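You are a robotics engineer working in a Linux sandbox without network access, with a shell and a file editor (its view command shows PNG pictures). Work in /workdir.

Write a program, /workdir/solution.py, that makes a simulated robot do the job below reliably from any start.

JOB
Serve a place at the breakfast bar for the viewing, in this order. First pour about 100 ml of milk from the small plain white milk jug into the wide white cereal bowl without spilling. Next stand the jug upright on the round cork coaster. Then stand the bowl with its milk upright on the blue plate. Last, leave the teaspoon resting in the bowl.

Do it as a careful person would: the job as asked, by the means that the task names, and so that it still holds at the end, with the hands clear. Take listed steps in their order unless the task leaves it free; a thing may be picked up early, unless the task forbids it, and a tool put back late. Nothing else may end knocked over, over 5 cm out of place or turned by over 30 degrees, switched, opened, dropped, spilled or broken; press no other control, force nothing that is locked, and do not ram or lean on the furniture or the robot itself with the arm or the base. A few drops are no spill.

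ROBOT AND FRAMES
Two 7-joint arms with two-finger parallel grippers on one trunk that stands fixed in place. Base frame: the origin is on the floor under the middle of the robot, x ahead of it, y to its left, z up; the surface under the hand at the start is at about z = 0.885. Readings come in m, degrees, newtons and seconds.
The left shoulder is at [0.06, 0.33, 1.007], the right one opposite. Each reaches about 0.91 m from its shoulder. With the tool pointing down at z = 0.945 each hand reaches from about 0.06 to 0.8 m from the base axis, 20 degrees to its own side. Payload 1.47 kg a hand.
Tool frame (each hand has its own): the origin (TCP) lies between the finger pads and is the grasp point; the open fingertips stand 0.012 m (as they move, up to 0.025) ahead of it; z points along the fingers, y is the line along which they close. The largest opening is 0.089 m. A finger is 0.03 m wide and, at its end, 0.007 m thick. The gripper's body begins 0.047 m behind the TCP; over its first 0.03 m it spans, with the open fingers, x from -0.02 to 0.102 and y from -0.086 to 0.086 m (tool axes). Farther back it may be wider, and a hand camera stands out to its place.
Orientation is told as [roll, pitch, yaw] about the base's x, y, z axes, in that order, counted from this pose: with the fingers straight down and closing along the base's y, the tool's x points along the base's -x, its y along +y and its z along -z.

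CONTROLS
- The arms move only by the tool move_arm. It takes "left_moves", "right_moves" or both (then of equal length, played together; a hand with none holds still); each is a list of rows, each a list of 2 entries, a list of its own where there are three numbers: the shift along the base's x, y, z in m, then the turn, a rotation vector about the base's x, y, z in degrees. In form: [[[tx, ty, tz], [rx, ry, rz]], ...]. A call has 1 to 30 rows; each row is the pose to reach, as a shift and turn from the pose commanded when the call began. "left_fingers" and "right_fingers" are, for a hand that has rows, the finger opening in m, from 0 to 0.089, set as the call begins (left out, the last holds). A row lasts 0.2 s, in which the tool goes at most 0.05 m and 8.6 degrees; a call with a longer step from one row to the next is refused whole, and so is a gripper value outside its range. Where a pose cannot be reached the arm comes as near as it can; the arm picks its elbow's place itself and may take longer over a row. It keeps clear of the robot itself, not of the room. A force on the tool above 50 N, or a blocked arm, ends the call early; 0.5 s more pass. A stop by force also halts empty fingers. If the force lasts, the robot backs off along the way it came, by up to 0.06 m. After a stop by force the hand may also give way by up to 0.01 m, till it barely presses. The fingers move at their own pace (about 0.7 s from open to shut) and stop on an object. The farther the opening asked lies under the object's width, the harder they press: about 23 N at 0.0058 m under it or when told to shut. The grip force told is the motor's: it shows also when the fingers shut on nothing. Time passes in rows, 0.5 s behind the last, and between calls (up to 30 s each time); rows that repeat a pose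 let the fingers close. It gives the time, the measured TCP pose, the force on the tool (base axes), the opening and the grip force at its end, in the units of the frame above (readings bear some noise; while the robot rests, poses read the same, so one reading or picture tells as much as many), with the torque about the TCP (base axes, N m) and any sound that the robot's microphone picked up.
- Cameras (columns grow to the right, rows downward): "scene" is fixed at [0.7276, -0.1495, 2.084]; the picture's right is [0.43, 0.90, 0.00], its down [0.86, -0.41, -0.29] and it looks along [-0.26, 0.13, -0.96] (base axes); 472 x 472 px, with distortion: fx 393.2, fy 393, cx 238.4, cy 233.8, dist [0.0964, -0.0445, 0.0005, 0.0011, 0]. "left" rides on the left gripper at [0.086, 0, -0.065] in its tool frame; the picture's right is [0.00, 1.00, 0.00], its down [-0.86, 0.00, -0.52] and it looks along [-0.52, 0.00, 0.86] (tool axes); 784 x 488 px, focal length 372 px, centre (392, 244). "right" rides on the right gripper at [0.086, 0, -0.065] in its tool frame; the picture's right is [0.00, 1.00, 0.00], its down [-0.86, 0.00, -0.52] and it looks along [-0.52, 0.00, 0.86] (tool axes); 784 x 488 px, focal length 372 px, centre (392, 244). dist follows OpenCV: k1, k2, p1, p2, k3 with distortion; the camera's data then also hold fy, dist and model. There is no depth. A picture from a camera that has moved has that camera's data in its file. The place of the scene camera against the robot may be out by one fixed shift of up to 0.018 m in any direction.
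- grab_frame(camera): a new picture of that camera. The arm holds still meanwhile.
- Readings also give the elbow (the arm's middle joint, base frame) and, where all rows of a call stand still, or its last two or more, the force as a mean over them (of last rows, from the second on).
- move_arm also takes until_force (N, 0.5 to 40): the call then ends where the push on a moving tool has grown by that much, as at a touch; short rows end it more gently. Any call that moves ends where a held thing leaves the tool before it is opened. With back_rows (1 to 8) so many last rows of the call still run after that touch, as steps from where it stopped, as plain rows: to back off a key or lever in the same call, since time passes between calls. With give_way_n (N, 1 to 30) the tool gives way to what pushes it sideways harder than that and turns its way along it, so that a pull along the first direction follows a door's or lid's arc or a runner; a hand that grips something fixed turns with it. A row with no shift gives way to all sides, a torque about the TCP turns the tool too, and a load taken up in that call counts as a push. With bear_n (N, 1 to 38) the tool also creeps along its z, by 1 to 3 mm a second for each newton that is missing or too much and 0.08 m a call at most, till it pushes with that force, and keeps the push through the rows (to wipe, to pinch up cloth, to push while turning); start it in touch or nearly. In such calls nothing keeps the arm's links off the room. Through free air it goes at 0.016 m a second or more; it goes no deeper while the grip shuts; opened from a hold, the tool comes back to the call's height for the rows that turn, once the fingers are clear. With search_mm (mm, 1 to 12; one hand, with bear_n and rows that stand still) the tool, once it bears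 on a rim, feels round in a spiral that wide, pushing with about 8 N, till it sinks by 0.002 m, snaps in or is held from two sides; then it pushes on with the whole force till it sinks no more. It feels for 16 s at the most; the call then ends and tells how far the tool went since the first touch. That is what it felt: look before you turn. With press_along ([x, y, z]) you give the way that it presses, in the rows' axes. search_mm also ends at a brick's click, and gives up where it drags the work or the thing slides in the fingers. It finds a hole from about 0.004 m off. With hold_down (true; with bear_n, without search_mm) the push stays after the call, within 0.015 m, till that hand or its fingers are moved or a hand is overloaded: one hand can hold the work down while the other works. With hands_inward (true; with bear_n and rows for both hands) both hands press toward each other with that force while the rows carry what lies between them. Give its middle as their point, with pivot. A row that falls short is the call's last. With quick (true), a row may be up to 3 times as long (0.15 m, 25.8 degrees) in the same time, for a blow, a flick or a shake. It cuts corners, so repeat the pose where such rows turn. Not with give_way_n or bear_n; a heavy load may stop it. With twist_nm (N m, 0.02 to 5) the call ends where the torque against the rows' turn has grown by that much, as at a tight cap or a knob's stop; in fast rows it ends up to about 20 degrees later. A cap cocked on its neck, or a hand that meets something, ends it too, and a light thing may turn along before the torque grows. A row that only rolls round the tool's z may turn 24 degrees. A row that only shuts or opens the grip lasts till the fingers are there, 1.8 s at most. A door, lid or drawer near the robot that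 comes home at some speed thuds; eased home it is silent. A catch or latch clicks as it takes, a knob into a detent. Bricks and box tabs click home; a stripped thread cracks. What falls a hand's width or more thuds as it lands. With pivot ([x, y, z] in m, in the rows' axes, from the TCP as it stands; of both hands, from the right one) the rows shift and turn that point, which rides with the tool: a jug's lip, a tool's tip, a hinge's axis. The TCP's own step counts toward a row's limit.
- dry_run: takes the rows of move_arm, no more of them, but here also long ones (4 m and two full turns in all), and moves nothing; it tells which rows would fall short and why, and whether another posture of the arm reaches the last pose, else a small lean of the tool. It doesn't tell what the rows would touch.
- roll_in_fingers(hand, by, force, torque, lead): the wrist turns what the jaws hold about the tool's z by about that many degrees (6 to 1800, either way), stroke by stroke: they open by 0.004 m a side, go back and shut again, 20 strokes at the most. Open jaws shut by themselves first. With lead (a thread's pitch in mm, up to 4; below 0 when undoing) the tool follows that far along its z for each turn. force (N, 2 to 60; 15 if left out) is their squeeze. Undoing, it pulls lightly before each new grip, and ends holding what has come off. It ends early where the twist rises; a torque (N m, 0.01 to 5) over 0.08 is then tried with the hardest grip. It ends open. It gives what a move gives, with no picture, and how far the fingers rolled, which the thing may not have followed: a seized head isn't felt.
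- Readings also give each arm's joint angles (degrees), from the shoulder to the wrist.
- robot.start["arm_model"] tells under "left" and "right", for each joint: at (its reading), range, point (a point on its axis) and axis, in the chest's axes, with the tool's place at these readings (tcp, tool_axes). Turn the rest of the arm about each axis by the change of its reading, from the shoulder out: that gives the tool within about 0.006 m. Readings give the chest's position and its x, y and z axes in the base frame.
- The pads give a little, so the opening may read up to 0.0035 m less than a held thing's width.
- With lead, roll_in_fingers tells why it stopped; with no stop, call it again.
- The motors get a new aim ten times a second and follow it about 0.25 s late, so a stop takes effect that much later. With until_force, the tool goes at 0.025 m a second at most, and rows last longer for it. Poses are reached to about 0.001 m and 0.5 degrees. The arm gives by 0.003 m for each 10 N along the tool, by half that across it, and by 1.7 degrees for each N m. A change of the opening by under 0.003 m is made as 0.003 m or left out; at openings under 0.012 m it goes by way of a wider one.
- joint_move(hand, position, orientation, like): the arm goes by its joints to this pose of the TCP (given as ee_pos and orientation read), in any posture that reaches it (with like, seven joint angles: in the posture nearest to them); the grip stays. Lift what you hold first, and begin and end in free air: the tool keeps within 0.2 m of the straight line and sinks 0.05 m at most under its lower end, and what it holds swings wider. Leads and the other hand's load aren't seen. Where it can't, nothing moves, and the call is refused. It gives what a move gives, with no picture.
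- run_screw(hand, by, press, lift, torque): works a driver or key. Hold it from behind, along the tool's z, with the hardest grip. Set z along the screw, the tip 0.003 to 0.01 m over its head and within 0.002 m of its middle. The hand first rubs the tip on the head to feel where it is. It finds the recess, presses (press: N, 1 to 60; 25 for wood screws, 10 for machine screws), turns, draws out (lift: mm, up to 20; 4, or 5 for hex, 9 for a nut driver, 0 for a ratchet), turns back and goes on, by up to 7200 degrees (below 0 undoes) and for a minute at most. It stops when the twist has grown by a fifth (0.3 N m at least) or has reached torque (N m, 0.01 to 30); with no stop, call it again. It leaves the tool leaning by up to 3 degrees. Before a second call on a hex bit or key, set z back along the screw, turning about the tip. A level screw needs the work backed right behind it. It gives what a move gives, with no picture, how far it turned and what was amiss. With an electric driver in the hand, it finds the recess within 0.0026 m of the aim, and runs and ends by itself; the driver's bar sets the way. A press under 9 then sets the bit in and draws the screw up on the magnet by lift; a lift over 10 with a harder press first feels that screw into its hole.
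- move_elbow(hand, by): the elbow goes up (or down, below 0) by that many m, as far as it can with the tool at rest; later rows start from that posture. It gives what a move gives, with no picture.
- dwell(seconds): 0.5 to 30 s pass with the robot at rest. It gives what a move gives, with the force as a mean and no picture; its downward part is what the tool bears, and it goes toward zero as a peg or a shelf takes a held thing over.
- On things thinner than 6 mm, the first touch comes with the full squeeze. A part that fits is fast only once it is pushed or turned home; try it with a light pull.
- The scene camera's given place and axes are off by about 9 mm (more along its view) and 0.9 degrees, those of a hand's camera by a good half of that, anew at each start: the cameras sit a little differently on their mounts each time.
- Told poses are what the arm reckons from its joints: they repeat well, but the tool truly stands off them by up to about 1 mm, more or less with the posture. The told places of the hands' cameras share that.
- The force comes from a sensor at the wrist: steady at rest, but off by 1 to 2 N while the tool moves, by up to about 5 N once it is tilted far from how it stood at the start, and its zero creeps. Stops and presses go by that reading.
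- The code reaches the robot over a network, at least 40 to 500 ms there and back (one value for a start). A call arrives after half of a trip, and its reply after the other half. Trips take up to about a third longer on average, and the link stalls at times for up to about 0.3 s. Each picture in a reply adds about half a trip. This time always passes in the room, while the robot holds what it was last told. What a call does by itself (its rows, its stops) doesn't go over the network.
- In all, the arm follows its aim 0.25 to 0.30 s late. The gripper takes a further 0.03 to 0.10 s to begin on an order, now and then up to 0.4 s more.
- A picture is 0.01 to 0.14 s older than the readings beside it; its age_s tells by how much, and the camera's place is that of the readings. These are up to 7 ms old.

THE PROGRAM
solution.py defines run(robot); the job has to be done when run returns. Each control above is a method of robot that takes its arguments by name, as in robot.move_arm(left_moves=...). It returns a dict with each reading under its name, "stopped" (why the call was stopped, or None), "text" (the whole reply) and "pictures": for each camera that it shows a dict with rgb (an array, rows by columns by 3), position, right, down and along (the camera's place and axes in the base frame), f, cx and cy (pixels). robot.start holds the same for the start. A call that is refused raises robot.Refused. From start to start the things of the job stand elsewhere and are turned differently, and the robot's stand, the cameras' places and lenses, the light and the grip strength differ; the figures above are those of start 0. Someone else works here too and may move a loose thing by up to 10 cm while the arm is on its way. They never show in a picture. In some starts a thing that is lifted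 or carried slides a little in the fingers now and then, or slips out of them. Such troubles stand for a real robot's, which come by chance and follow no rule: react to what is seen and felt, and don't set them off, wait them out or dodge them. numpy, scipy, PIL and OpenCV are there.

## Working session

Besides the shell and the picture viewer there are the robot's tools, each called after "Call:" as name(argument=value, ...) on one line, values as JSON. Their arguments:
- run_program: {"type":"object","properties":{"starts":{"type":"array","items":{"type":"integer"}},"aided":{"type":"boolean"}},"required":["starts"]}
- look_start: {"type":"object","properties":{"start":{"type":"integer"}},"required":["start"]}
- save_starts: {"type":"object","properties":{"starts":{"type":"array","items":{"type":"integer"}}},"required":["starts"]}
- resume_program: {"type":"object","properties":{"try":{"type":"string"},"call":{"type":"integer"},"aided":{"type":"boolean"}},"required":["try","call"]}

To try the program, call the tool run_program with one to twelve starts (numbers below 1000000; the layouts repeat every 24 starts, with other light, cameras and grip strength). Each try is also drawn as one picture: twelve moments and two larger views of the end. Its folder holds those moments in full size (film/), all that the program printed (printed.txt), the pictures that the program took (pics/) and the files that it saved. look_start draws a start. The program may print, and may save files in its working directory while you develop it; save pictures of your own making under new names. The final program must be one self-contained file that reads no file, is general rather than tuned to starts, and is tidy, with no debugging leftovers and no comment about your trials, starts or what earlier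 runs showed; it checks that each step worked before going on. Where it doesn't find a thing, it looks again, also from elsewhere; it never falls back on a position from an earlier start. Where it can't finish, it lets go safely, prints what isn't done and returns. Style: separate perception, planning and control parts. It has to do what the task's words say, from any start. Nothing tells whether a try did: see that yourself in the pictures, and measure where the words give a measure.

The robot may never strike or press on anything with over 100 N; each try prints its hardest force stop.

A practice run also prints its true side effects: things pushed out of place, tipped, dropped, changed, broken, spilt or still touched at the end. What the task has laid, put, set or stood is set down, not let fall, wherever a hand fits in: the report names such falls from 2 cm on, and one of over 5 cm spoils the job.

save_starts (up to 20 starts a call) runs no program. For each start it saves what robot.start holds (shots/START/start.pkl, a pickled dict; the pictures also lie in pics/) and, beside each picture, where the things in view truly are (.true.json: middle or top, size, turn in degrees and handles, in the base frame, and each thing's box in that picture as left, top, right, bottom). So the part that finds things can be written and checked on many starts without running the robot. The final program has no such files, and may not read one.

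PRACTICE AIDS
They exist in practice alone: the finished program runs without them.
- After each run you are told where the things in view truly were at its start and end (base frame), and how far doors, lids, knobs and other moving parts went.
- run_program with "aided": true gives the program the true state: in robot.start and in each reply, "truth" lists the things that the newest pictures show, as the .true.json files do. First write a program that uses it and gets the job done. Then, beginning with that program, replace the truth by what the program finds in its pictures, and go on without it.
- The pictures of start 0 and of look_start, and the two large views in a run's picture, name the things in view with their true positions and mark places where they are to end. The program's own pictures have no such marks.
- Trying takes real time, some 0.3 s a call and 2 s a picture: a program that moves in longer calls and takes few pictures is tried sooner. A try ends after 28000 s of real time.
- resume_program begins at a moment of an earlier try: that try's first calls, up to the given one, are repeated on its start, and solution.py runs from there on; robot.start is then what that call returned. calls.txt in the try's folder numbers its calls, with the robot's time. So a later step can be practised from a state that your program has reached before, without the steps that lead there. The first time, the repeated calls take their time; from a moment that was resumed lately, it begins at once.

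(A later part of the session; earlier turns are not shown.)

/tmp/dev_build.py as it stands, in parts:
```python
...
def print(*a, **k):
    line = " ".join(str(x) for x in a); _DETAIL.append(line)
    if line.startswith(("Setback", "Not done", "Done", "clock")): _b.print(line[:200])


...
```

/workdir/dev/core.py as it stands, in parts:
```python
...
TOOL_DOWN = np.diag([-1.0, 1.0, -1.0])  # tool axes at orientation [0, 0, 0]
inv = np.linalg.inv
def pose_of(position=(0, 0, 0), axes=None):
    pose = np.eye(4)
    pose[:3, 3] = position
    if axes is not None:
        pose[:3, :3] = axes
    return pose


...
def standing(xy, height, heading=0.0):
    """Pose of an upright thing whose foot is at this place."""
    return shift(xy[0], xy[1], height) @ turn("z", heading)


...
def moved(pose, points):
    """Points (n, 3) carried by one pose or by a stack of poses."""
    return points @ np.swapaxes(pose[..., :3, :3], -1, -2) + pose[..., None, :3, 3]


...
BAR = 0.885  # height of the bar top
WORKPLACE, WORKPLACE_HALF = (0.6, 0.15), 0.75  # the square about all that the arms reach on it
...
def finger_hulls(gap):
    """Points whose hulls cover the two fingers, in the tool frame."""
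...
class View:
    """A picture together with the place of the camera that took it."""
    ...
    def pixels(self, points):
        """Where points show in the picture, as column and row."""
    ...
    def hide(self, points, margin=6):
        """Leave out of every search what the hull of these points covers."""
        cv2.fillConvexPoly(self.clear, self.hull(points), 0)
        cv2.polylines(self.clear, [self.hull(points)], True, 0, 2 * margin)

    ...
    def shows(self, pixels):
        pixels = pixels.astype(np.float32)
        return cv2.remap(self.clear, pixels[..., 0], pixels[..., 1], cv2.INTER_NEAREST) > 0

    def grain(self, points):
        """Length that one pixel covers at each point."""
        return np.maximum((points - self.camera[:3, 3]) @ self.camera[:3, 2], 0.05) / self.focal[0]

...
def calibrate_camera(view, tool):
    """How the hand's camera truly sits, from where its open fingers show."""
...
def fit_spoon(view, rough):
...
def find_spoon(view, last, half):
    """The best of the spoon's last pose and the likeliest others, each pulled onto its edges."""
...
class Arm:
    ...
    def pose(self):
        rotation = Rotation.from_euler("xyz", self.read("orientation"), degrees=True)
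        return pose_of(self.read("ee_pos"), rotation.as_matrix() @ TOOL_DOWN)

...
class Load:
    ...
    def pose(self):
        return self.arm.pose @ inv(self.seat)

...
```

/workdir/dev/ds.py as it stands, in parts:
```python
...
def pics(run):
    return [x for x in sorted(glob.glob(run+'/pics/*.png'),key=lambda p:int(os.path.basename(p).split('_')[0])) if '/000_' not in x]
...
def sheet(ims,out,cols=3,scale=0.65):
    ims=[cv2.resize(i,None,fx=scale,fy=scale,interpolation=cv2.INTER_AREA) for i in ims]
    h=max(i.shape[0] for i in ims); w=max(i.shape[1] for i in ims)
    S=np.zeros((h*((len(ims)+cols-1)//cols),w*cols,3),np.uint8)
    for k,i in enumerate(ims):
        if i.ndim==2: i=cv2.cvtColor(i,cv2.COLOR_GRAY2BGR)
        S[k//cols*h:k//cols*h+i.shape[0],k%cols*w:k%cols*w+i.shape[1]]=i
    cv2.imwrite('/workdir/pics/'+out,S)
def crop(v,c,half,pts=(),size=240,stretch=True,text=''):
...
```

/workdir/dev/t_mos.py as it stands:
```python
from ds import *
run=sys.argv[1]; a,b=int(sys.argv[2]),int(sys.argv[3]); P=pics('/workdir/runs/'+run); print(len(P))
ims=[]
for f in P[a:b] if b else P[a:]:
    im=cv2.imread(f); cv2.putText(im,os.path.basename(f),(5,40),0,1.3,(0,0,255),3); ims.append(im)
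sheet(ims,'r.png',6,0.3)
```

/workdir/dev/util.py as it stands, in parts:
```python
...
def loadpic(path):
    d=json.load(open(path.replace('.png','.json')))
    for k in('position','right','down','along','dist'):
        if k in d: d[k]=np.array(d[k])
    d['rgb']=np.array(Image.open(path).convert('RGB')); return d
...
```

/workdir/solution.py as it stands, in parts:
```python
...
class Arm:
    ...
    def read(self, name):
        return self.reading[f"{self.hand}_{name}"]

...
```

View /workdir/pics/r.png

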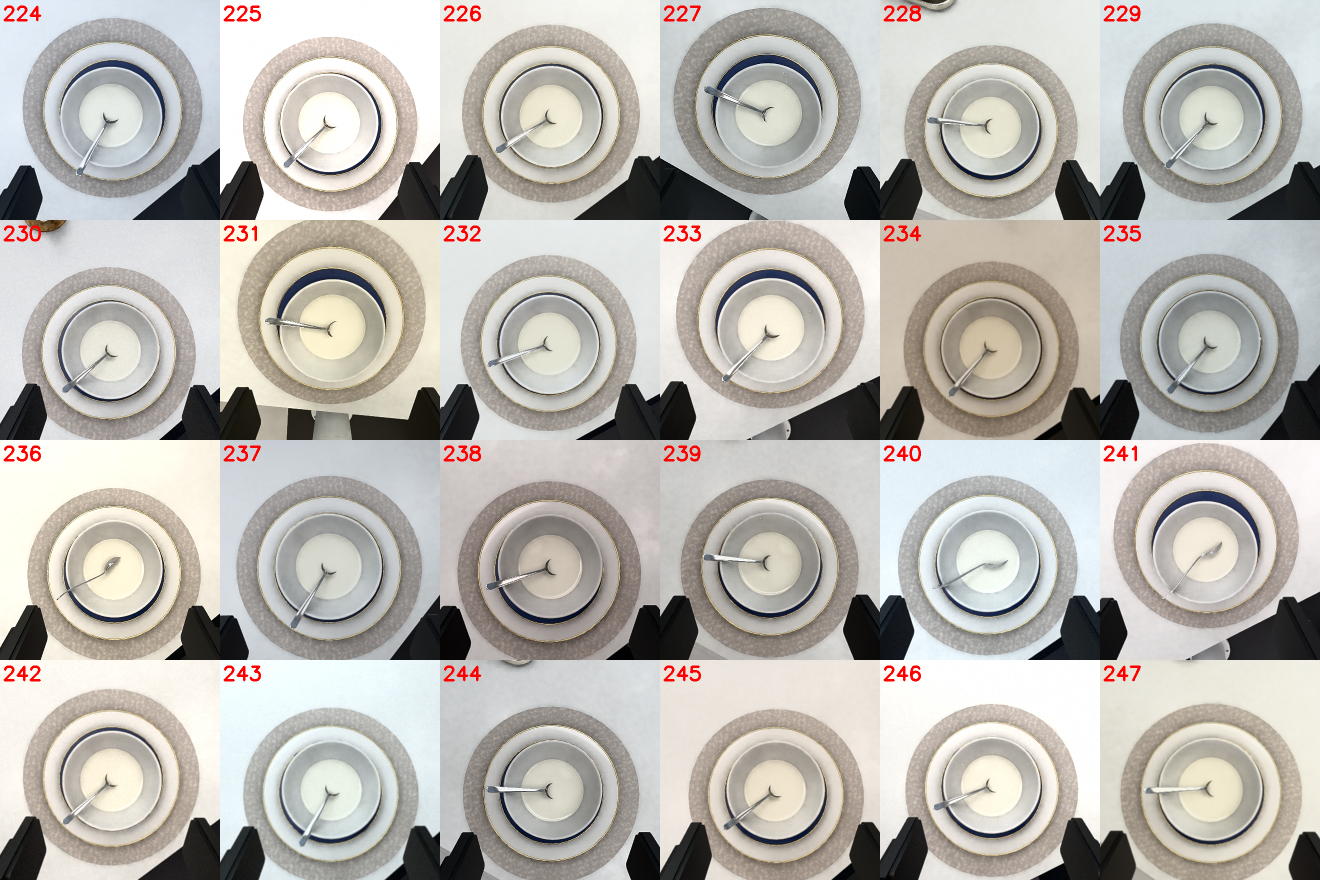

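Call:
run_program(starts=[248,249,250,251,252,253,254,255,256,257,258,259])

```text
start 248: the program ran to its end; ended at 329 s after 158 calls; force stops 0; side effects: none; picture: runs/059_start248/film.png
truly, at the start (base frame, m): milk jug middle [0.746, 0.066, 0.935], turned 141.0 degrees; cereal bowl middle [0.469, -0.216, 0.919], turned -123.0 degrees; coaster middle [0.745, -0.103, 0.888], turned -25.0 degrees; side plate middle [0.35, 0.065, 0.903], turned -90.0 degrees; teaspoon middle [0.225, 0.471, 0.892], turned 104.0 degrees; dinner plate middle [0.35, 0.065, 0.899], turned -90.0 degrees; round place mat middle [0.35, 0.065, 0.886], turned -90.0 degrees
truly, at the end (base frame, m): milk jug middle [0.74, -0.086, 0.941], turned 98.0 degrees; cereal bowl middle [0.35, 0.065, 0.932], turned -78.0 degrees; coaster middle [0.745, -0.103, 0.888], turned -25.0 degrees; side plate middle [0.35, 0.065, 0.903], turned -90.0 degrees; teaspoon middle [0.341, 0.088, 0.944], turned -71.0 degrees
Setback: left hand to [ 0.33 -0.2   1.05]: out of reach
Done, with about 96 ml of milk in the bowl

start 249: the program ran to its end; ended at 323 s after 168 calls; force stops 0; side effects: none; picture: runs/059_start249/film.png
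truly, at the start (base frame, m): milk jug middle [0.742, 0.047, 0.935], turned -180.0 degrees; cereal bowl middle [0.364, -0.442, 0.919], turned -31.0 degrees; coaster middle [0.857, -0.149, 0.888], turned -82.0 degrees; side plate middle [0.35, -0.035, 0.903], turned -90.0 degrees; teaspoon middle [0.387, 0.292, 0.892], turned 158.0 degrees; round place mat middle [0.35, 0.655, 0.887], turned -90.0 degrees; teacup middle [0.595, 0.41, 0.92], turned 110.0 degrees; tap lever middle [0.64, 0.545, 0.966], turned to 0.0 degrees (shut 0.0, open 50.0); washing-up liquid pump middle [0.588, 0.73, 1.043], slid to -0.0 (shut 0.0, open 0.013); teacup middle [0.595, 0.2, 0.92], turned -110.0 degrees; teapot lid middle [0.71, 0.303, 0.992], turned -90.0 degrees; tea tray middle [0.66, 0.305, 0.893], turned -90.0 degrees; washing-up liquid bottle middle [0.575, 0.73, 0.946], turned -90.0 degrees
truly, at the end (base frame, m): milk jug middle [0.839, -0.144, 0.941], turned 135.0 degrees; cereal bowl middle [0.352, -0.035, 0.932], turned 30.0 degrees; coaster middle [0.857, -0.149, 0.888], turned -82.0 degrees; side plate middle [0.35, -0.035, 0.903], turned -90.0 degrees; teaspoon middle [0.357, -0.002, 0.946], turned -96.0 degrees
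truly, parts that move: tap lever turns from 0 (shut) to 50 (open) degrees: 0 at the start, 0 to 0 on the way, 0 at the end; washing-up liquid pump slides from 0 (shut) to 13 (open) mm: -0 at the start, -0 to -0 on the way, -0 at the end
Done, with about 94 ml of milk in the bowl

start 250: the program ran to its end; ended at 460 s after 241 calls; force stops 0; side effects: none; picture: runs/059_start250/film.png
truly, at the start (base frame, m): milk jug middle [0.848, -0.151, 0.935], turned -66.0 degrees; cereal bowl middle [0.336, -0.338, 0.919], turned 130.0 degrees; coaster middle [0.791, 0.001, 0.888], turned -92.0 degrees; side plate middle [0.4, 0.065, 0.903], turned -90.0 degrees; teaspoon middle [0.427, 0.317, 0.892], turned -107.0 degrees; dinner plate middle [0.4, 0.065, 0.899], turned -90.0 degrees; round place mat middle [0.4, 0.065, 0.886], turned -90.0 degrees
truly, at the end (base frame, m): milk jug middle [0.784, -0.016, 0.941], turned -116.0 degrees; cereal bowl middle [0.4, 0.062, 0.932], turned -156.0 degrees; coaster middle [0.791, 0.001, 0.888], turned -92.0 degrees; side plate middle [0.4, 0.065, 0.903], turned -90.0 degrees; teaspoon middle [0.405, 0.097, 0.946], turned -95.0 degrees
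Setback: left hand to [ 0.21 -0.26  1.04]: out of reach
Done, with about 98 ml of milk in the bowl

start 251: the program ran to its end; ended at 305 s after 160 calls; force stops 0; side effects: none; picture: runs/059_start251/film.png
truly, at the start (base frame, m): milk jug middle [0.819, -0.226, 0.935], turned 11.0 degrees; cereal bowl middle [0.304, -0.471, 0.919], turned -113.0 degrees; coaster middle [0.657, -0.291, 0.888], turned -115.0 degrees; side plate middle [0.35, -0.135, 0.903], turned -90.0 degrees; teaspoon middle [0.307, 0.294, 0.892], turned 108.0 degrees; dinner plate middle [0.35, -0.135, 0.899], turned -90.0 degrees; round place mat middle [0.35, -0.135, 0.886], turned -90.0 degrees; teacup middle [0.595, 0.1, 0.92], turned -110.0 degrees
truly, at the end (base frame, m): milk jug middle [0.64, -0.29, 0.941], turned -160.0 degrees; cereal bowl middle [0.351, -0.136, 0.932], turned -53.0 degrees; coaster middle [0.657, -0.291, 0.888], turned -115.0 degrees; side plate middle [0.35, -0.135, 0.903], turned -90.0 degrees; teaspoon middle [0.347, -0.103, 0.946], turned -85.0 degrees
truly, parts that move: tap lever turns from 0 (shut) to 50 (open) degrees: 0 at the start, 0 to 0 on the way, 0 at the end
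Done, with about 96 ml of milk in the bowl

start 252: the program ran to its end; ended at 303 s after 167 calls; force stops 0; side effects: none; picture: runs/059_start252/film.png
truly, at the start (base frame, m): milk jug middle [0.708, -0.124, 0.935], turned -116.0 degrees; cereal bowl middle [0.374, -0.151, 0.919], turned 52.0 degrees; coaster middle [0.782, -0.435, 0.888], turned -139.0 degrees; side plate middle [0.576, 0.081, 0.903], turned -135.0 degrees; teaspoon middle [0.731, 0.365, 0.892], turned -27.0 degrees
truly, at the end (base frame, m): milk jug middle [0.764, -0.441, 0.941], turned -161.0 degrees; cereal bowl middle [0.576, 0.082, 0.932], turned 83.0 degrees; coaster middle [0.783, -0.435, 0.888], turned -139.0 degrees; side plate middle [0.576, 0.081, 0.903], turned -135.0 degrees; teaspoon middle [0.591, 0.109, 0.945], turned -120.0 degrees
Done, with about 106 ml of milk in the bowl

start 253: the program ran to its end; ended at 271 s after 148 calls; force stops 0; side effects: none; picture: runs/059_start253/film.png
truly, at the start (base frame, m): milk jug middle [0.759, 0.05, 0.935], turned 161.0 degrees; cereal bowl middle [0.505, -0.202, 0.919], turned -145.0 degrees; coaster middle [0.848, -0.086, 0.888], turned -89.0 degrees; side plate middle [0.4, 0.115, 0.903], turned -90.0 degrees; teaspoon middle [0.332, 0.421, 0.892], turned -176.0 degrees; dinner plate middle [0.4, 0.115, 0.899], turned -90.0 degrees; round place mat middle [0.4, 0.115, 0.886], turned -90.0 degrees
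truly, at the end (base frame, m): milk jug middle [0.832, -0.077, 0.941], turned 147.0 degrees; cereal bowl middle [0.402, 0.118, 0.932], turned -100.0 degrees; coaster middle [0.848, -0.086, 0.888], turned -89.0 degrees; side plate middle [0.4, 0.115, 0.903], turned -90.0 degrees; teaspoon middle [0.394, 0.151, 0.946], turned -77.0 degrees
Done, with about 98 ml of milk in the bowl

start 254: the program ran to its end; ended at 392 s after 209 calls; force stops 0; side effects: none; picture: runs/059_start254/film.png
truly, at the start (base frame, m): milk jug middle [0.828, 0.071, 0.935], turned -179.0 degrees; cereal bowl middle [0.647, -0.409, 0.919], turned -103.0 degrees; coaster middle [0.764, -0.068, 0.888], turned -19.0 degrees; side plate middle [0.45, 0.015, 0.903], turned -90.0 degrees; teaspoon middle [0.362, 0.427, 0.892], turned 133.0 degrees; round place mat middle [0.45, 0.705, 0.887], turned -90.0 degrees; teacup middle [0.695, 0.46, 0.92], turned 110.0 degrees; tap lever middle [0.74, 0.594, 0.966], turned to 0.0 degrees (shut 0.0, open 50.0); washing-up liquid pump middle [0.688, 0.78, 1.043], slid to -0.0 (shut 0.0, open 0.013); washing-up liquid bottle middle [0.675, 0.78, 0.946], turned -90.0 degrees
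truly, at the end (base frame, m): milk jug middle [0.75, -0.058, 0.941], turned 146.0 degrees; cereal bowl middle [0.447, 0.015, 0.932], turned -42.0 degrees; coaster middle [0.764, -0.068, 0.888], turned -19.0 degrees; side plate middle [0.45, 0.015, 0.903], turned -90.0 degrees; teaspoon middle [0.436, 0.048, 0.946], turned -71.0 degrees
truly, parts that move: tap lever turns from 0 (shut) to 50 (open) degrees: 0 at the start, 0 to 0 on the way, 0 at the end; washing-up liquid pump slides from 0 (shut) to 13 (open) mm: -0 at the start, -0 to -0 on the way, -0 at the end
Setback: stopped in row 6 (left hand): the held thing left the tool; the commanded pose is now the measured one
Done, with about 94 ml of milk in the bowl

start 255: the program ran to its end; ended at 311 s after 161 calls; force stops 0; side effects: none; picture: runs/059_start255/film.png
truly, at the start (base frame, m): milk jug middle [0.604, 0.252, 0.935], turned 17.0 degrees; cereal bowl middle [0.383, -0.05, 0.919], turned 173.0 degrees; coaster middle [0.831, -0.007, 0.888], turned -39.0 degrees; side plate middle [0.35, 0.365, 0.903], turned -90.0 degrees; teaspoon middle [0.413, 0.776, 0.892], turned -9.0 degrees; dinner plate middle [0.35, 0.365, 0.899], turned -90.0 degrees; round place mat middle [0.35, 0.365, 0.886], turned -90.0 degrees
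truly, at the end (base frame, m): milk jug middle [0.835, 0.01, 0.941], turned 80.0 degrees; cereal bowl middle [0.353, 0.363, 0.932], turned -140.0 degrees; coaster middle [0.831, -0.007, 0.888], turned -39.0 degrees; side plate middle [0.35, 0.365, 0.903], turned -90.0 degrees; teaspoon middle [0.358, 0.395, 0.946], turned -99.0 degrees
truly, parts that move: tap lever turns from 0 (shut) to 50 (open) degrees: 0 at the start, 0 to 0 on the way, 0 at the end
Setback: left hand to [0.84 0.06 0.98]: no way there
Done, with about 98 ml of milk in the bowl

start 256: the program ran to its end; ended at 403 s after 179 calls; force stops 0; side effects: none; picture: runs/059_start256/film.png
truly, at the start (base frame, m): milk jug middle [0.806, 0.098, 0.935], turned -7.0 degrees; cereal bowl middle [0.385, -0.228, 0.919], turned 62.0 degrees; coaster middle [0.797, -0.139, 0.888], turned -139.0 degrees; side plate middle [0.45, 0.115, 0.903], turned -90.0 degrees; teaspoon middle [0.441, 0.41, 0.892], turned 27.0 degrees; dinner plate middle [0.45, 0.115, 0.899], turned -90.0 degrees; round place mat middle [0.45, 0.115, 0.886], turned -90.0 degrees
truly, at the end (base frame, m): milk jug middle [0.802, -0.153, 0.941], turned -53.0 degrees; cereal bowl middle [0.45, 0.113, 0.932], turned 77.0 degrees; coaster middle [0.797, -0.139, 0.888], turned -139.0 degrees; side plate middle [0.45, 0.115, 0.903], turned -90.0 degrees; teaspoon middle [0.45, 0.145, 0.946], turned -88.0 degrees
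truly, parts that move: tap lever turns from 0 (shut) to 50 (open) degrees: 0 at the start, 0 to 0 on the way, 0 at the end
Done, with about 102 ml of milk in the bowl

start 257: the program ran to its end; ended at 347 s after 207 calls; force stops 0; side effects: none; picture: runs/059_start257/film.png
truly, at the start (base frame, m): milk jug middle [0.764, 0.198, 0.935], turned 153.0 degrees; cereal bowl middle [0.289, -0.095, 0.919], turned -101.0 degrees; coaster middle [0.853, -0.045, 0.888], turned -56.0 degrees; side plate middle [0.35, 0.165, 0.903], turned -90.0 degrees; teaspoon middle [0.302, 0.398, 0.892], turned 179.0 degrees; dinner plate middle [0.35, 0.165, 0.899], turned -90.0 degrees; round place mat middle [0.35, 0.855, 0.887], turned -90.0 degrees; round place mat middle [0.35, 0.165, 0.886], turned -90.0 degrees; teacup middle [0.595, 0.61, 0.92], turned 110.0 degrees; tap lever middle [0.64, 0.745, 0.966], turned to 0.0 degrees (shut 0.0, open 50.0); washing-up liquid pump middle [0.588, 0.93, 1.043], slid to -0.0 (shut 0.0, open 0.013)
truly, at the end (base frame, m): milk jug middle [0.838, -0.034, 0.941], turned 153.0 degrees; cereal bowl middle [0.35, 0.162, 0.932], turned -85.0 degrees; coaster middle [0.853, -0.045, 0.888], turned -56.0 degrees; side plate middle [0.35, 0.165, 0.903], turned -90.0 degrees; teaspoon middle [0.345, 0.19, 0.945], turned -79.0 degrees
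truly, parts that move: tap lever turns from 0 (shut) to 50 (open) degrees: 0 at the start, 0 to 0 on the way, 0 at the end; washing-up liquid pump slides from 0 (shut) to 13 (open) mm: -0 at the start, -0 to -0 on the way, -0 at the end
Setback: stopped in row 7 (left hand): the held thing left the tool; the commanded pose is now the measured one
Done, with about 96 ml of milk in the bowl

start 258: the program ran to its end; ended at 364 s after 196 calls; force stops 0; side effects: none; picture: runs/059_start258/film.png
truly, at the start (base frame, m): milk jug middle [0.851, -0.003, 0.935], turned 175.0 degrees; cereal bowl middle [0.543, -0.333, 0.919], turned -123.0 degrees; coaster middle [0.719, -0.135, 0.888], turned -82.0 degrees; side plate middle [0.45, 0.065, 0.903], turned -90.0 degrees; teaspoon middle [0.333, 0.464, 0.892], turned 70.0 degrees; dinner plate middle [0.45, 0.065, 0.899], turned -90.0 degrees; round place mat middle [0.45, 0.065, 0.886], turned -90.0 degrees
truly, at the end (base frame, m): milk jug middle [0.709, -0.119, 0.941], turned 104.0 degrees; cereal bowl middle [0.449, 0.066, 0.932], turned -79.0 degrees; coaster middle [0.719, -0.135, 0.888], turned -82.0 degrees; side plate middle [0.45, 0.065, 0.903], turned -90.0 degrees; teaspoon middle [0.431, 0.093, 0.946], turned -82.0 degrees
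truly, parts that move: tap lever turns from 0 (shut) to 50 (open) degrees: 0 at the start, 0 to 0 on the way, 0 at the end
Setback: stopped in row 16 (left hand): the held thing left the tool; the commanded pose is now the measured one
Done, with about 94 ml of milk in the bowl

start 259: the program ran to its end; ended at 287 s after 150 calls; force stops 0; side effects: none; picture: runs/059_start259/film.png
truly, at the start (base frame, m): milk jug middle [0.842, -0.15, 0.935], turned -106.0 degrees; cereal bowl middle [0.263, -0.453, 0.919], turned -178.0 degrees; coaster middle [0.712, -0.377, 0.888], turned -14.0 degrees; side plate middle [0.35, -0.035, 0.903], turned -90.0 degrees; teaspoon middle [0.329, 0.418, 0.892], turned -37.0 degrees; teacup middle [0.595, 0.41, 0.92], turned 110.0 degrees; tap lever middle [0.64, 0.545, 0.966], turned to 0.0 degrees (shut 0.0, open 50.0); round place mat middle [0.35, 0.655, 0.887], turned -90.0 degrees; teacup middle [0.595, 0.2, 0.92], turned -110.0 degrees; washing-up liquid pump middle [0.588, 0.73, 1.043], slid to -0.0 (shut 0.0, open 0.013); teapot lid middle [0.71, 0.303, 0.992], turned -90.0 degrees
truly, at the end (base frame, m): milk jug middle [0.7, -0.389, 0.941], turned -137.0 degrees; cereal bowl middle [0.35, -0.036, 0.932], turned -88.0 degrees; coaster middle [0.712, -0.377, 0.888], turned -14.0 degrees; side plate middle [0.35, -0.035, 0.903], turned -90.0 degrees; teaspoon middle [0.346, -0.004, 0.946], turned -88.0 degrees
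truly, parts that move: tap lever turns from 0 (shut) to 50 (open) degrees: 0 at the start, 0 to 0 on the way, 0 at the end; washing-up liquid pump slides from 0 (shut) to 13 (open) mm: -0 at the start, -0 to -0 on the way, -0 at the end
Done, with about 92 ml of milk in the bowl
```

```bash
cd /workdir/dev; sed -n 140,237p p1_view.py; python3 - <<'E'
import ast,re
src=open('/workdir/solution.py').read(); t=ast.parse(src)
names=set()
for n in ast.walk(t):
    if isinstance(n,(ast.FunctionDef,ast.ClassDef)): names.add(n.name)
for n in t.body:
    if isinstance(n,ast.Assign):
        for x in n.targets:
            for y in ast.walk(x):
                if isinstance(y,ast.Name): names.add(y.id)
    if isinstance(n,(ast.Import,ast.ImportFrom)):
        for a in n.names: names.add(a.asname or a.name)
print('unused:',[n for n in names if len(re.findall(r'\b'+re.escape(n)+r'\b',src))<2])
print('suspicious:',re.findall(r'.*(?:open\(|pickle|truth|TODO|debug|imwrite|trial|start \d).*',src))
E
cmp /workdir/solution.py old10/solution_final.py && echo same
```

```text
        gx, gy = gx * self.seen / size, gy * self.seen / size
        x, y = self.offsets(radius + 3 * self.cell)
        kernel = np.exp(-0.5 * ((np.hypot(x, y) - radius) / (0.8 * self.cell)) ** 2)
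        kernel /= kernel.sum()
        angle = np.arctan2(y, x)
        if sign:
            gx, gy = sign * gx, sign * gy
        else:
            gx, gy, angle = gx * gx - gy * gy, 2 * gx * gy, 2 * angle
        total = correlate(gx, kernel * np.cos(angle)) + correlate(gy, kernel * np.sin(angle))
        return total / np.maximum(correlate(self.seen, kernel), 0.6)

    def peaks(self, score, count, spacing):
        """Places of the highest scores, as (row, column)."""
        score = np.nan_to_num(score, nan=-np.inf)
        found = []
        while len(found) < count and score.max() > -np.inf:
            index = np.unravel_index(score.argmax(), score.shape)
            found.append(index)
            score = np.where(np.linalg.norm(self.xy - self.xy[index], axis=2) < spacing,
                             -np.inf, score)
        return found


def slopes(image):
    return [cv2.Sobel(image, cv2.CV_32F, *order) / 8 for order in ((1, 0), (0, 1))]


def correlate(image, kernel):
    return cv2.filter2D(image.astype(np.float32), -1, kernel.astype(np.float32),
                        borderType=cv2.BORDER_CONSTANT)


def projected(view, shape, pose):
    """Pixels of an outline at one pose or at many, and the directions along and across it."""
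    points = moved(pose, shape.points)
    at = view.pixels(points)
    along = view.pixels(moved(pose, shape.points + 1e-4 * shape.tangents)) - at
    along /= np.linalg.norm(along, axis=-1, keepdims=True) + 1e-12
    across = np.stack([-along[..., 1], along[..., 0]], -1)
    broader = np.abs(((view.pixels(moved(pose, shape.points + shape.breadths)) - at) * across).sum(axis=-1))
    aside = shape.sides / view.grain(points) + np.sign(shape.sides) * broader
    return at + across * aside[..., None], along, across


def edge_profiles(view, image, shape, pose, offsets):
    """At offsets in pixels across each point of an outline: the image's slope, how surely
    that is an edge that runs along the outline, and whether the view shows the place."""
    at, along, across = (part[..., None, :] for part in projected(view, shape, pose))
    probes = at + offsets[:, None] * across
    rows = (-1, len(shape.points) * len(offsets), 2)
    patch = np.array([[view.sample(image, (probes + a * along + b * across).reshape(rows))
                       for b in (-0.75, 0.75)] for a in (-1.5, 0.0, 1.5)]).reshape((3, 2) + probes.shape[:-1])
    slope, slant = (patch[:, 1] - patch[:, 0]).mean(axis=0) / 1.5, (patch[2] - patch[0]).mean(axis=0) / 3
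    slope = np.where(shape.signs[:, None] == 0, np.abs(slope), slope * shape.signs[:, None])
    sure = (np.maximum(slope, 0) ** 2 - 2 * slant ** 2) / (slope ** 2 + 2 * slant ** 2 + FAINT ** 2)
    return slope, sure, view.shows(probes.reshape(rows)).reshape(slope.shape)


def edge_score(view, image, shape, poses, slack=(0.0,), least=0.6):
    """Share of an outline that lies on edges; less where under the least share of it shows."""
    _, sure, seen = edge_profiles(view, image, shape, poses, np.array(slack))
    seen = seen.all(axis=-1)
    return (sure.max(axis=-1) * seen).sum(axis=-1) / np.maximum(seen.sum(axis=-1), least * len(shape.points))


def nudged(pose, step):
    return pose @ pose_of(step[:3], Rotation.from_rotvec(step[3:], degrees=True).as_matrix())


def fit_outline(view, image, shape, pose, play, spans, least=0.6):
    """Pull an outline onto the edges of an image.

    play tells how far the pose may be off, along and about its own axes; spans
    are the distances in pixels over which each round looks for edges.
    """
    play = np.asarray(play, float)
    state = np.zeros(6)  # in units of play
    for span in spans:
        offsets = np.linspace(-span, span, 4 * int(np.ceil(span)) + 1)
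        now = nudged(pose, state * play)
        slope, sure, seen = edge_profiles(view, image, shape, now, offsets)
        sure = np.maximum(sure, 0) * seen
        best = (slope * sure * np.exp(-0.5 * (offsets / span) ** 2))[:, 1:-1].argmax(axis=1) + 1
        rows = np.arange(len(best))
        low, top, high = (slope[rows, best + i] for i in (-1, 0, 1))
        bend = np.minimum(low - 2 * top + high, -1e-6)
        miss = offsets[best] + np.clip((low - high) / (2 * bend), -1, 1) * (offsets[1] - offsets[0])
        at, _, across = projected(view, shape, now)
        guesses = np.array([nudged(pose, (state + 1e-3 * unit) * play) for unit in np.eye(6)])
        rates = ((projected(view, shape, guesses)[0] - at) * across).sum(axis=2).T / 1e-3
        step = np.zeros(6)
        for scale in (span, span / 2, span / 3, span / 3):
            weight = sure[rows, best] / (1 + ((miss - rates @ step) / scale) ** 2) ** 2
            step = np.linalg.solve(rates.T * weight @ rates + np.eye(6), rates.T * weight @ miss - state)
        state += step
    pose = nudged(pose, state * play)
    return Sighting(pose, edge_score(view, image, shape, pose, (-0.6, 0.6), least))
unused: []
suspicious: []
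same
```

Call:
run_program(starts=[260,261,262,263,264,265,266,267,268,269,270,271])

```text
start 260: the program ran to its end; ended at 375 s after 177 calls; force stops 0; side effects: none; picture: runs/060_start260/film.png
truly, at the start (base frame, m): milk jug middle [0.858, 0.072, 0.935], turned 40.0 degrees; cereal bowl middle [0.481, -0.354, 0.919], turned 141.0 degrees; coaster middle [0.7, -0.341, 0.888], turned 16.0 degrees; side plate middle [0.45, 0.015, 0.903], turned -90.0 degrees; teaspoon middle [0.514, 0.36, 0.892], turned 161.0 degrees; round place mat middle [0.45, 0.705, 0.887], turned -90.0 degrees
truly, at the end (base frame, m): milk jug middle [0.7, -0.323, 0.941], turned 76.0 degrees; cereal bowl middle [0.452, 0.016, 0.932], turned -159.0 degrees; coaster middle [0.7, -0.341, 0.888], turned 16.0 degrees; side plate middle [0.45, 0.015, 0.903], turned -90.0 degrees; teaspoon middle [0.458, 0.052, 0.947], turned -100.0 degrees
truly, parts that move: tap lever turns from 0 (shut) to 50 (open) degrees: 0 at the start, 0 to 0 on the way, 0 at the end
Done, with about 100 ml of milk in the bowl

start 261: the program ran to its end; ended at 1187 s after 534 calls; force stops 0; side effects: none; picture: runs/060_start261/film.png
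truly, at the start (base frame, m): milk jug middle [0.836, -0.024, 0.935], turned 136.0 degrees; cereal bowl middle [0.289, -0.456, 0.919], turned 178.0 degrees; coaster middle [0.684, -0.325, 0.888], turned -85.0 degrees; side plate middle [0.35, -0.035, 0.903], turned -90.0 degrees; teaspoon middle [0.298, 0.404, 0.892], turned -151.0 degrees; teacup middle [0.595, 0.41, 0.92], turned 110.0 degrees; round place mat middle [0.35, 0.655, 0.887], turned -90.0 degrees; tap lever middle [0.64, 0.545, 0.966], turned to 0.0 degrees (shut 0.0, open 50.0); teacup middle [0.595, 0.2, 0.92], turned -110.0 degrees; teapot lid middle [0.71, 0.303, 0.992], turned -90.0 degrees; washing-up liquid pump middle [0.588, 0.73, 1.043], slid to -0.0 (shut 0.0, open 0.013); tea tray middle [0.66, 0.305, 0.893], turned -90.0 degrees; teapot middle [0.71, 0.305, 0.936], turned -90.0 degrees
truly, at the end (base frame, m): milk jug middle [0.666, -0.319, 0.941], turned 155.0 degrees; cereal bowl middle [0.353, -0.035, 0.932], turned -92.0 degrees; coaster middle [0.684, -0.325, 0.888], turned -85.0 degrees; side plate middle [0.35, -0.035, 0.903], turned -90.0 degrees; teaspoon middle [0.231, 0.443, 0.892], turned -155.0 degrees
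truly, parts that move: tap lever turns from 0 (shut) to 50 (open) degrees: 0 at the start, 0 to 0 on the way, 0 at the end; washing-up liquid pump slides from 0 (shut) to 13 (open) mm: -0 at the start, -0 to -0 on the way, -0 at the end
Setback: the spoon isn't where it should be
Setback: the spoon can't be handled from where it seems to be
Setback: the spoon isn't where it should be
Setback: the spoon can't be handled from where it seems to be
Setback: the spoon isn't where it should be
Setback: the spoon isn't where it should be
Setback: the spoon isn't where it should be
Setback: the spoon can't be handled from where it seems to be
Setback: the spoon isn't where it should be
Setback: the spoon isn't where it should be
Setback: can't find the spoon
Setback: the spoon isn't where it should be
Not done: leave the spoon in the bowl

start 262: the program ran to its end; ended at 339 s after 180 calls; force stops 0; side effects: none; picture: runs/060_start262/film.png
truly, at the start (base frame, m): milk jug middle [0.821, -0.028, 0.935], turned 65.0 degrees; cereal bowl middle [0.525, -0.397, 0.919], turned -161.0 degrees; coaster middle [0.82, -0.234, 0.888], turned -36.0 degrees; side plate middle [0.5, 0.015, 0.903], turned -90.0 degrees; teaspoon middle [0.585, 0.367, 0.892], turned -83.0 degrees; dinner plate middle [0.5, 0.015, 0.899], turned -90.0 degrees; round place mat middle [0.5, 0.015, 0.886], turned -90.0 degrees; teacup middle [0.745, 0.25, 0.92], turned -110.0 degrees
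truly, at the end (base frame, m): milk jug middle [0.805, -0.227, 0.941], turned 131.0 degrees; cereal bowl middle [0.499, 0.015, 0.932], turned -100.0 degrees; coaster middle [0.82, -0.234, 0.888], turned -36.0 degrees; side plate middle [0.5, 0.015, 0.903], turned -90.0 degrees; teaspoon middle [0.505, 0.046, 0.946], turned -105.0 degrees
Done, with about 98 ml of milk in the bowl

start 263: the program ran to its end; ended at 276 s after 148 calls; force stops 0; side effects: none; picture: runs/060_start263/film.png
truly, at the start (base frame, m): milk jug middle [0.875, -0.189, 0.935], turned -71.0 degrees; cereal bowl middle [0.291, -0.057, 0.919], turned -46.0 degrees; coaster middle [0.711, -0.427, 0.888], turned 59.0 degrees; side plate middle [0.647, 0.152, 0.903], turned -135.0 degrees; teaspoon middle [0.771, 0.473, 0.892], turned 148.0 degrees; dinner plate middle [0.647, 0.152, 0.899], turned -135.0 degrees; round place mat middle [0.647, 0.152, 0.886], turned -135.0 degrees
truly, at the end (base frame, m): milk jug middle [0.723, -0.442, 0.941], turned -44.0 degrees; cereal bowl middle [0.65, 0.151, 0.932], turned 15.0 degrees; coaster middle [0.711, -0.427, 0.888], turned 59.0 degrees; side plate middle [0.647, 0.152, 0.903], turned -135.0 degrees; teaspoon middle [0.661, 0.182, 0.946], turned -111.0 degrees
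Done, with about 94 ml of milk in the bowl

start 264: the program ran to its end; ended at 329 s after 182 calls; force stops 0; side effects: none; picture: runs/060_start264/film.png
truly, at the start (base frame, m): milk jug middle [0.768, -0.227, 0.935], turned -141.0 degrees; cereal bowl middle [0.538, -0.346, 0.919], turned 100.0 degrees; coaster middle [0.861, 0.002, 0.888], turned -7.0 degrees; side plate middle [0.45, 0.065, 0.903], turned -90.0 degrees; teaspoon middle [0.469, 0.489, 0.892], turned 156.0 degrees; dinner plate middle [0.45, 0.065, 0.899], turned -90.0 degrees; round place mat middle [0.45, 0.065, 0.886], turned -90.0 degrees
truly, at the end (base frame, m): milk jug middle [0.852, -0.014, 0.941], turned -108.0 degrees; cereal bowl middle [0.45, 0.065, 0.932], turned 159.0 degrees; coaster middle [0.861, 0.002, 0.888], turned -7.0 degrees; side plate middle [0.45, 0.065, 0.903], turned -90.0 degrees; teaspoon middle [0.454, 0.094, 0.945], turned -92.0 degrees
truly, parts that move: tap lever turns from 0 (shut) to 50 (open) degrees: 0 at the start, 0 to 0 on the way, 0 at the end; washing-up liquid pump slides from 0 (shut) to 13 (open) mm: -0 at the start, -0 to -0 on the way, -0 at the end
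Setback: stopped in row 16 (left hand): the held thing left the tool; the commanded pose is now the measured one
Done, with about 111 ml of milk in the bowl

start 265: the program ran to its end; ended at 318 s after 158 calls; force stops 0; side effects: none; picture: runs/060_start265/film.png
truly, at the start (base frame, m): milk jug middle [0.828, 0.052, 0.935], turned 163.0 degrees; cereal bowl middle [0.493, -0.233, 0.919], turned -105.0 degrees; coaster middle [0.698, -0.133, 0.888], turned 100.0 degrees; side plate middle [0.35, 0.165, 0.903], turned -90.0 degrees; teaspoon middle [0.209, 0.582, 0.892], turned 75.0 degrees; dinner plate middle [0.35, 0.165, 0.899], turned -90.0 degrees; round place mat middle [0.35, 0.165, 0.886], turned -90.0 degrees
truly, at the end (base frame, m): milk jug middle [0.681, -0.133, 0.941], turned 158.0 degrees; cereal bowl middle [0.35, 0.165, 0.932], turned -69.0 degrees; coaster middle [0.698, -0.133, 0.888], turned 100.0 degrees; side plate middle [0.35, 0.165, 0.903], turned -90.0 degrees; teaspoon middle [0.338, 0.195, 0.946], turned -72.0 degrees
Done, with about 94 ml of milk in the bowl

start 266: the program ran to its end; ended at 317 s after 156 calls; force stops 0; side effects: none; picture: runs/060_start266/film.png
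truly, at the start (base frame, m): milk jug middle [0.683, 0.126, 0.935], turned -163.0 degrees; cereal bowl middle [0.568, -0.252, 0.919], turned -43.0 degrees; coaster middle [0.921, -0.199, 0.888], turned -8.0 degrees; side plate middle [0.4, 0.065, 0.903], turned -90.0 degrees; teaspoon middle [0.382, 0.368, 0.892], turned 86.0 degrees; round place mat middle [0.4, 0.755, 0.887], turned -90.0 degrees; teacup middle [0.645, 0.51, 0.92], turned 110.0 degrees; tap lever middle [0.69, 0.645, 0.966], turned to 0.0 degrees (shut 0.0, open 50.0); washing-up liquid pump middle [0.638, 0.83, 1.043], slid to -0.0 (shut 0.0, open 0.013); washing-up liquid bottle middle [0.625, 0.83, 0.946], turned -90.0 degrees; teacup middle [0.645, 0.3, 0.92], turned -110.0 degrees; teapot lid middle [0.76, 0.403, 0.992], turned -90.0 degrees
truly, at the end (base frame, m): milk jug middle [0.911, -0.185, 0.941], turned 116.0 degrees; cereal bowl middle [0.402, 0.065, 0.932], turned 3.0 degrees; coaster middle [0.921, -0.199, 0.888], turned -8.0 degrees; side plate middle [0.4, 0.065, 0.903], turned -90.0 degrees; teaspoon middle [0.399, 0.098, 0.946], turned -86.0 degrees
truly, parts that move: tap lever turns from 0 (shut) to 50 (open) degrees: 0 at the start, 0 to 0 on the way, 0 at the end; washing-up liquid pump slides from 0 (shut) to 13 (open) mm: -0 at the start, -0 to -0 on the way, -0 at the end
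Done, with about 96 ml of milk in the bowl

start 267: the program ran to its end; ended at 304 s after 153 calls; force stops 0; side effects: none; picture: runs/060_start267/film.png
truly, at the start (base frame, m): milk jug middle [0.838, -0.06, 0.935], turned 72.0 degrees; cereal bowl middle [0.52, -0.26, 0.919], turned 89.0 degrees; coaster middle [0.794, -0.234, 0.888], turned 26.0 degrees; side plate middle [0.45, 0.015, 0.903], turned -90.0 degrees; teaspoon middle [0.317, 0.353, 0.892], turned 80.0 degrees; dinner plate middle [0.45, 0.015, 0.899], turned -90.0 degrees; round place mat middle [0.45, 0.015, 0.886], turned -90.0 degrees
truly, at the end (base frame, m): milk jug middle [0.795, -0.223, 0.941], turned 87.0 degrees; cereal bowl middle [0.45, 0.016, 0.932], turned 134.0 degrees; coaster middle [0.794, -0.234, 0.888], turned 26.0 degrees; side plate middle [0.45, 0.015, 0.903], turned -90.0 degrees; teaspoon middle [0.438, 0.042, 0.945], turned -69.0 degrees
Done, with about 100 ml of milk in the bowl

start 268: the program ran to its end; ended at 382 s after 191 calls; force stops 0; side effects: none; picture: runs/060_start268/film.png
truly, at the start (base frame, m): milk jug middle [0.934, -0.22, 0.935], turned 41.0 degrees; cereal bowl middle [0.327, -0.018, 0.919], turned -178.0 degrees; coaster middle [0.636, -0.266, 0.888], turned -64.0 degrees; side plate middle [0.647, 0.152, 0.903], turned -135.0 degrees; teaspoon middle [0.74, 0.46, 0.892], turned -170.0 degrees; dinner plate middle [0.647, 0.152, 0.899], turned -135.0 degrees; round place mat middle [0.647, 0.152, 0.886], turned -135.0 degrees
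truly, at the end (base frame, m): milk jug middle [0.619, -0.261, 0.941], turned 144.0 degrees; cereal bowl middle [0.647, 0.15, 0.932], turned -118.0 degrees; coaster middle [0.636, -0.267, 0.888], turned -64.0 degrees; side plate middle [0.647, 0.152, 0.903], turned -135.0 degrees; teaspoon middle [0.658, 0.183, 0.947], turned -109.0 degrees
Done, with about 100 ml of milk in the bowl

start 269: the program ran to its end; ended at 307 s after 165 calls; force stops 0; side effects: none; picture: runs/060_start269/film.png
truly, at the start (base frame, m): milk jug middle [0.755, -0.033, 0.935], turned 123.0 degrees; cereal bowl middle [0.43, -0.267, 0.919], turned 140.0 degrees; coaster middle [0.783, -0.204, 0.888], turned 155.0 degrees; side plate middle [0.45, 0.015, 0.903], turned -90.0 degrees; teaspoon middle [0.384, 0.366, 0.892], turned -93.0 degrees; dinner plate middle [0.45, 0.015, 0.899], turned -90.0 degrees; round place mat middle [0.45, 0.015, 0.886], turned -90.0 degrees
truly, at the end (base frame, m): milk jug middle [0.781, -0.188, 0.941], turned 88.0 degrees; cereal bowl middle [0.453, 0.015, 0.932], turned -175.0 degrees; coaster middle [0.783, -0.204, 0.888], turned 155.0 degrees; side plate middle [0.45, 0.015, 0.903], turned -90.0 degrees; teaspoon middle [0.447, 0.046, 0.946], turned -79.0 degrees
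truly, parts that move: tap lever turns from 0 (shut) to 50 (open) degrees: 0 at the start, 0 to 0 on the way, 0 at the end
Done, with about 100 ml of milk in the bowl

start 270: the program ran to its end; ended at 326 s after 174 calls; force stops 0; side effects: none; picture: runs/060_start270/film.png
truly, at the start (base frame, m): milk jug middle [0.911, 0.14, 0.935], turned 41.0 degrees; cereal bowl middle [0.404, -0.247, 0.919], turned -65.0 degrees; coaster middle [0.882, -0.043, 0.888], turned -86.0 degrees; side plate middle [0.5, 0.115, 0.903], turned -90.0 degrees; teaspoon middle [0.528, 0.582, 0.892], turned -20.0 degrees; round place mat middle [0.5, 0.805, 0.887], turned -90.0 degrees
truly, at the end (base frame, m): milk jug middle [0.881, -0.026, 0.941], turned 87.0 degrees; cereal bowl middle [0.501, 0.114, 0.932], turned -49.0 degrees; coaster middle [0.882, -0.043, 0.888], turned -86.0 degrees; side plate middle [0.5, 0.115, 0.903], turned -90.0 degrees; teaspoon middle [0.504, 0.147, 0.946], turned -93.0 degrees
truly, parts that move: tap lever turns from 0 (shut) to 50 (open) degrees: 0 at the start, 0 to 0 on the way, 0 at the end
Done, with about 94 ml of milk in the bowl

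start 271: the program ran to its end; ended at 345 s after 177 calls; force stops 0; side effects: none; picture: runs/060_start271/film.png
truly, at the start (base frame, m): milk jug middle [0.877, 0.027, 0.935], turned -84.0 degrees; cereal bowl middle [0.205, 0.004, 0.919], turned 56.0 degrees; coaster middle [0.589, -0.309, 0.888], turned 32.0 degrees; side plate middle [0.576, 0.223, 0.903], turned -135.0 degrees; teaspoon middle [0.785, 0.376, 0.892], turned -5.0 degrees; dinner plate middle [0.576, 0.223, 0.899], turned -135.0 degrees; round place mat middle [0.576, 0.223, 0.886], turned -135.0 degrees
truly, at the end (base frame, m): milk jug middle [0.596, -0.324, 0.941], turned -74.0 degrees; cereal bowl middle [0.579, 0.222, 0.932], turned 132.0 degrees; coaster middle [0.589, -0.309, 0.888], turned 32.0 degrees; side plate middle [0.576, 0.223, 0.903], turned -135.0 degrees; teaspoon middle [0.579, 0.255, 0.946], turned -102.0 degrees
truly, parts that move: tap lever turns from 0 (shut) to 50 (open) degrees: 0 at the start, 0 to 0 on the way, 0 at the end
Done, with about 100 ml of milk in the bowl
```

```bash
cd /workdir/dev; export OMP_NUM_THREADS=1; python3 t_mos.py 060_start261 24 54; ls ../runs/060_start261/pics | sed -n 26,60p | tr '\n' ' '
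```

```text
189
044_right.png 047_right.json 047_right.png 052_right.json 052_right.png 067_right.json 067_right.png 070_right.json 070_right.png 074_right.json 074_right.png 089_right.json 089_right.png 093_right.json 093_right.png 097_right.json 097_right.png 101_right.json 101_right.png 115_right.json 115_right.png 120_right.json 120_right.png 123_right.json 123_right.png 129_right.json 129_right.png 132_right.json 132_right.png 137_right.json 137_right.png 143_right.json 143_right.png 145_right.json 145_right.png 
```

View /workdir/pics/r.png

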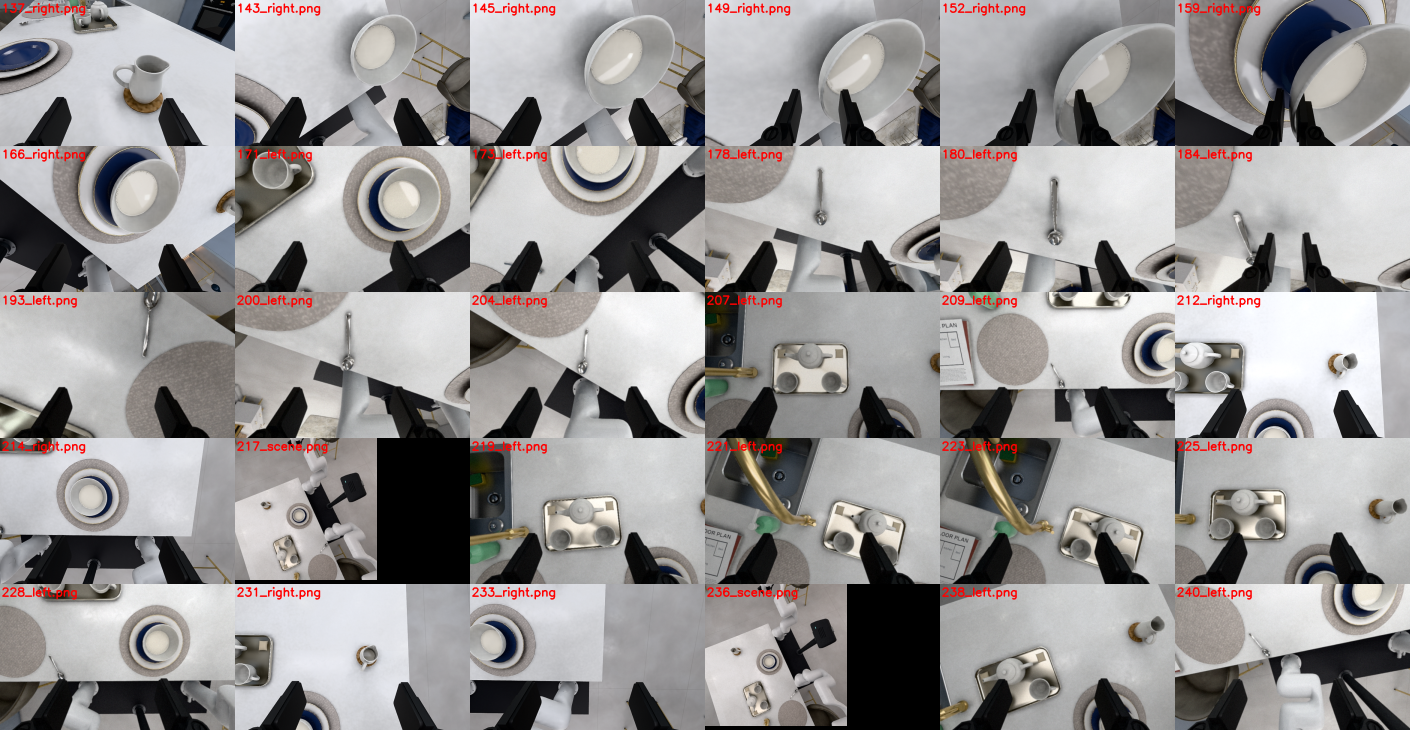

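```bash
cd /workdir/dev; export OMP_NUM_THREADS=1 OPENBLAS_NUM_THREADS=1; cat > t_261.py <<'E'
from ds import *
st=pickle.load(open('/workdir/shots/0/start.pkl','rb'))
def tool_of(q,h):
    p=st['pictures'][h]; rot=Rotation.from_euler('xyz',st[h+'_orientation'],degrees=True).as_matrix()@TOOL_DOWN
    return View(q).told@inv(inv(pose_of(st[h+'_ee_pos'],rot))@View(p).told)
M={}
def hand_view(f):
    q=loadpic(f)
    if 'scene' in f: v=View(q); v.file=f; return v
    h='left' if 'left' in f else 'right'; T=tool_of(q,h); key=(os.path.dirname(f),h)
    if key not in M:
        g=[x for x in pics(os.path.dirname(f)+'/..') if h in x][0]; r=loadpic(g); M[key]=calibrate_camera(View(r),tool_of(r,h)).pose
    v=View(q,M[key]); v.file=f
    for g in finger_hulls(.089): v.hide(moved(T,g))
    return v
T=standing((0.231,0.443),BAR,-155)
if __name__=='__main__':
  ims=[]
  for f in pics('/workdir/runs/060_start261')[35:75]:
    v=hand_view(f)
    if not v.shows(v.pixels(T[None,:3,3]))[0] or 'right' in f: continue
    fs=fit_spoon(v,T); s=find_spoon(v,T,0.02); a=find_spoon(v,standing(WORKPLACE,BAR),WORKPLACE_HALF)
    print(os.path.basename(f),'grain %.1f'%(v.grain(T[:3,3])*1000),'fit %.2f'%fs.score,'all %.2f'%s.score,'| anywhere %.2f'%a.score,a.pose[:2,3].round(2))
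    ims.append(crop(v,T[:3,3],0.11,size=200,stretch=False,text=f"{os.path.basename(f)[:3]} {fs.score:.2f} {s.score:.2f}"))
  sheet(ims[:12],'r.png',6,1.0)
E
python3 t_261.py
```

```text
184_left.png grain 0.5 fit 0.55 all 0.34 | anywhere 0.23 [0.34 0.48]
193_left.png grain 0.6 fit 0.82 all 0.71 | anywhere 0.72 [0.23 0.44]
200_left.png grain 0.6 fit 0.61 all 0.17 | anywhere 0.33 [0.2  0.58]
204_left.png grain 0.9 fit 0.62 all 0.23 | anywhere 0.28 [0.27 0.05]
209_left.png grain 1.5 fit 0.73 all 0.26 | anywhere 0.33 [0.43 0.9 ]
217_scene.png grain 3.7 fit 0.24 all 0.46 | anywhere 0.54 [0.79 0.42]
228_left.png grain 1.5 fit 0.81 all 0.63 | anywhere 0.59 [0.23 0.44]
236_scene.png grain 3.7 fit 0.23 all 0.45 | anywhere 0.54 [0.79 0.42]
240_left.png grain 1.4 fit 0.64 all 0.47 | anywhere 0.35 [0.14 0.42]
249_left.png grain 1.5 fit 0.72 all 0.47 | anywhere 0.14 [0.61 0.25]
257_scene.png grain 3.7 fit 0.23 all 0.46 | anywhere 0.54 [0.79 0.42]
265_left.png grain 1.5 fit 0.63 all 0.22 | anywhere 0.20 [0.44 0.96]
273_scene.png grain 3.7 fit 0.23 all 0.46 | anywhere 0.55 [0.79 0.42]
283_left.png grain 1.5 fit 0.78 all 0.26 | anywhere 0.24 [ 0.27 -0.03]
294_left.png grain 0.7 fit 0.60 all 0.17 | anywhere 0.30 [0.2  0.59]
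```

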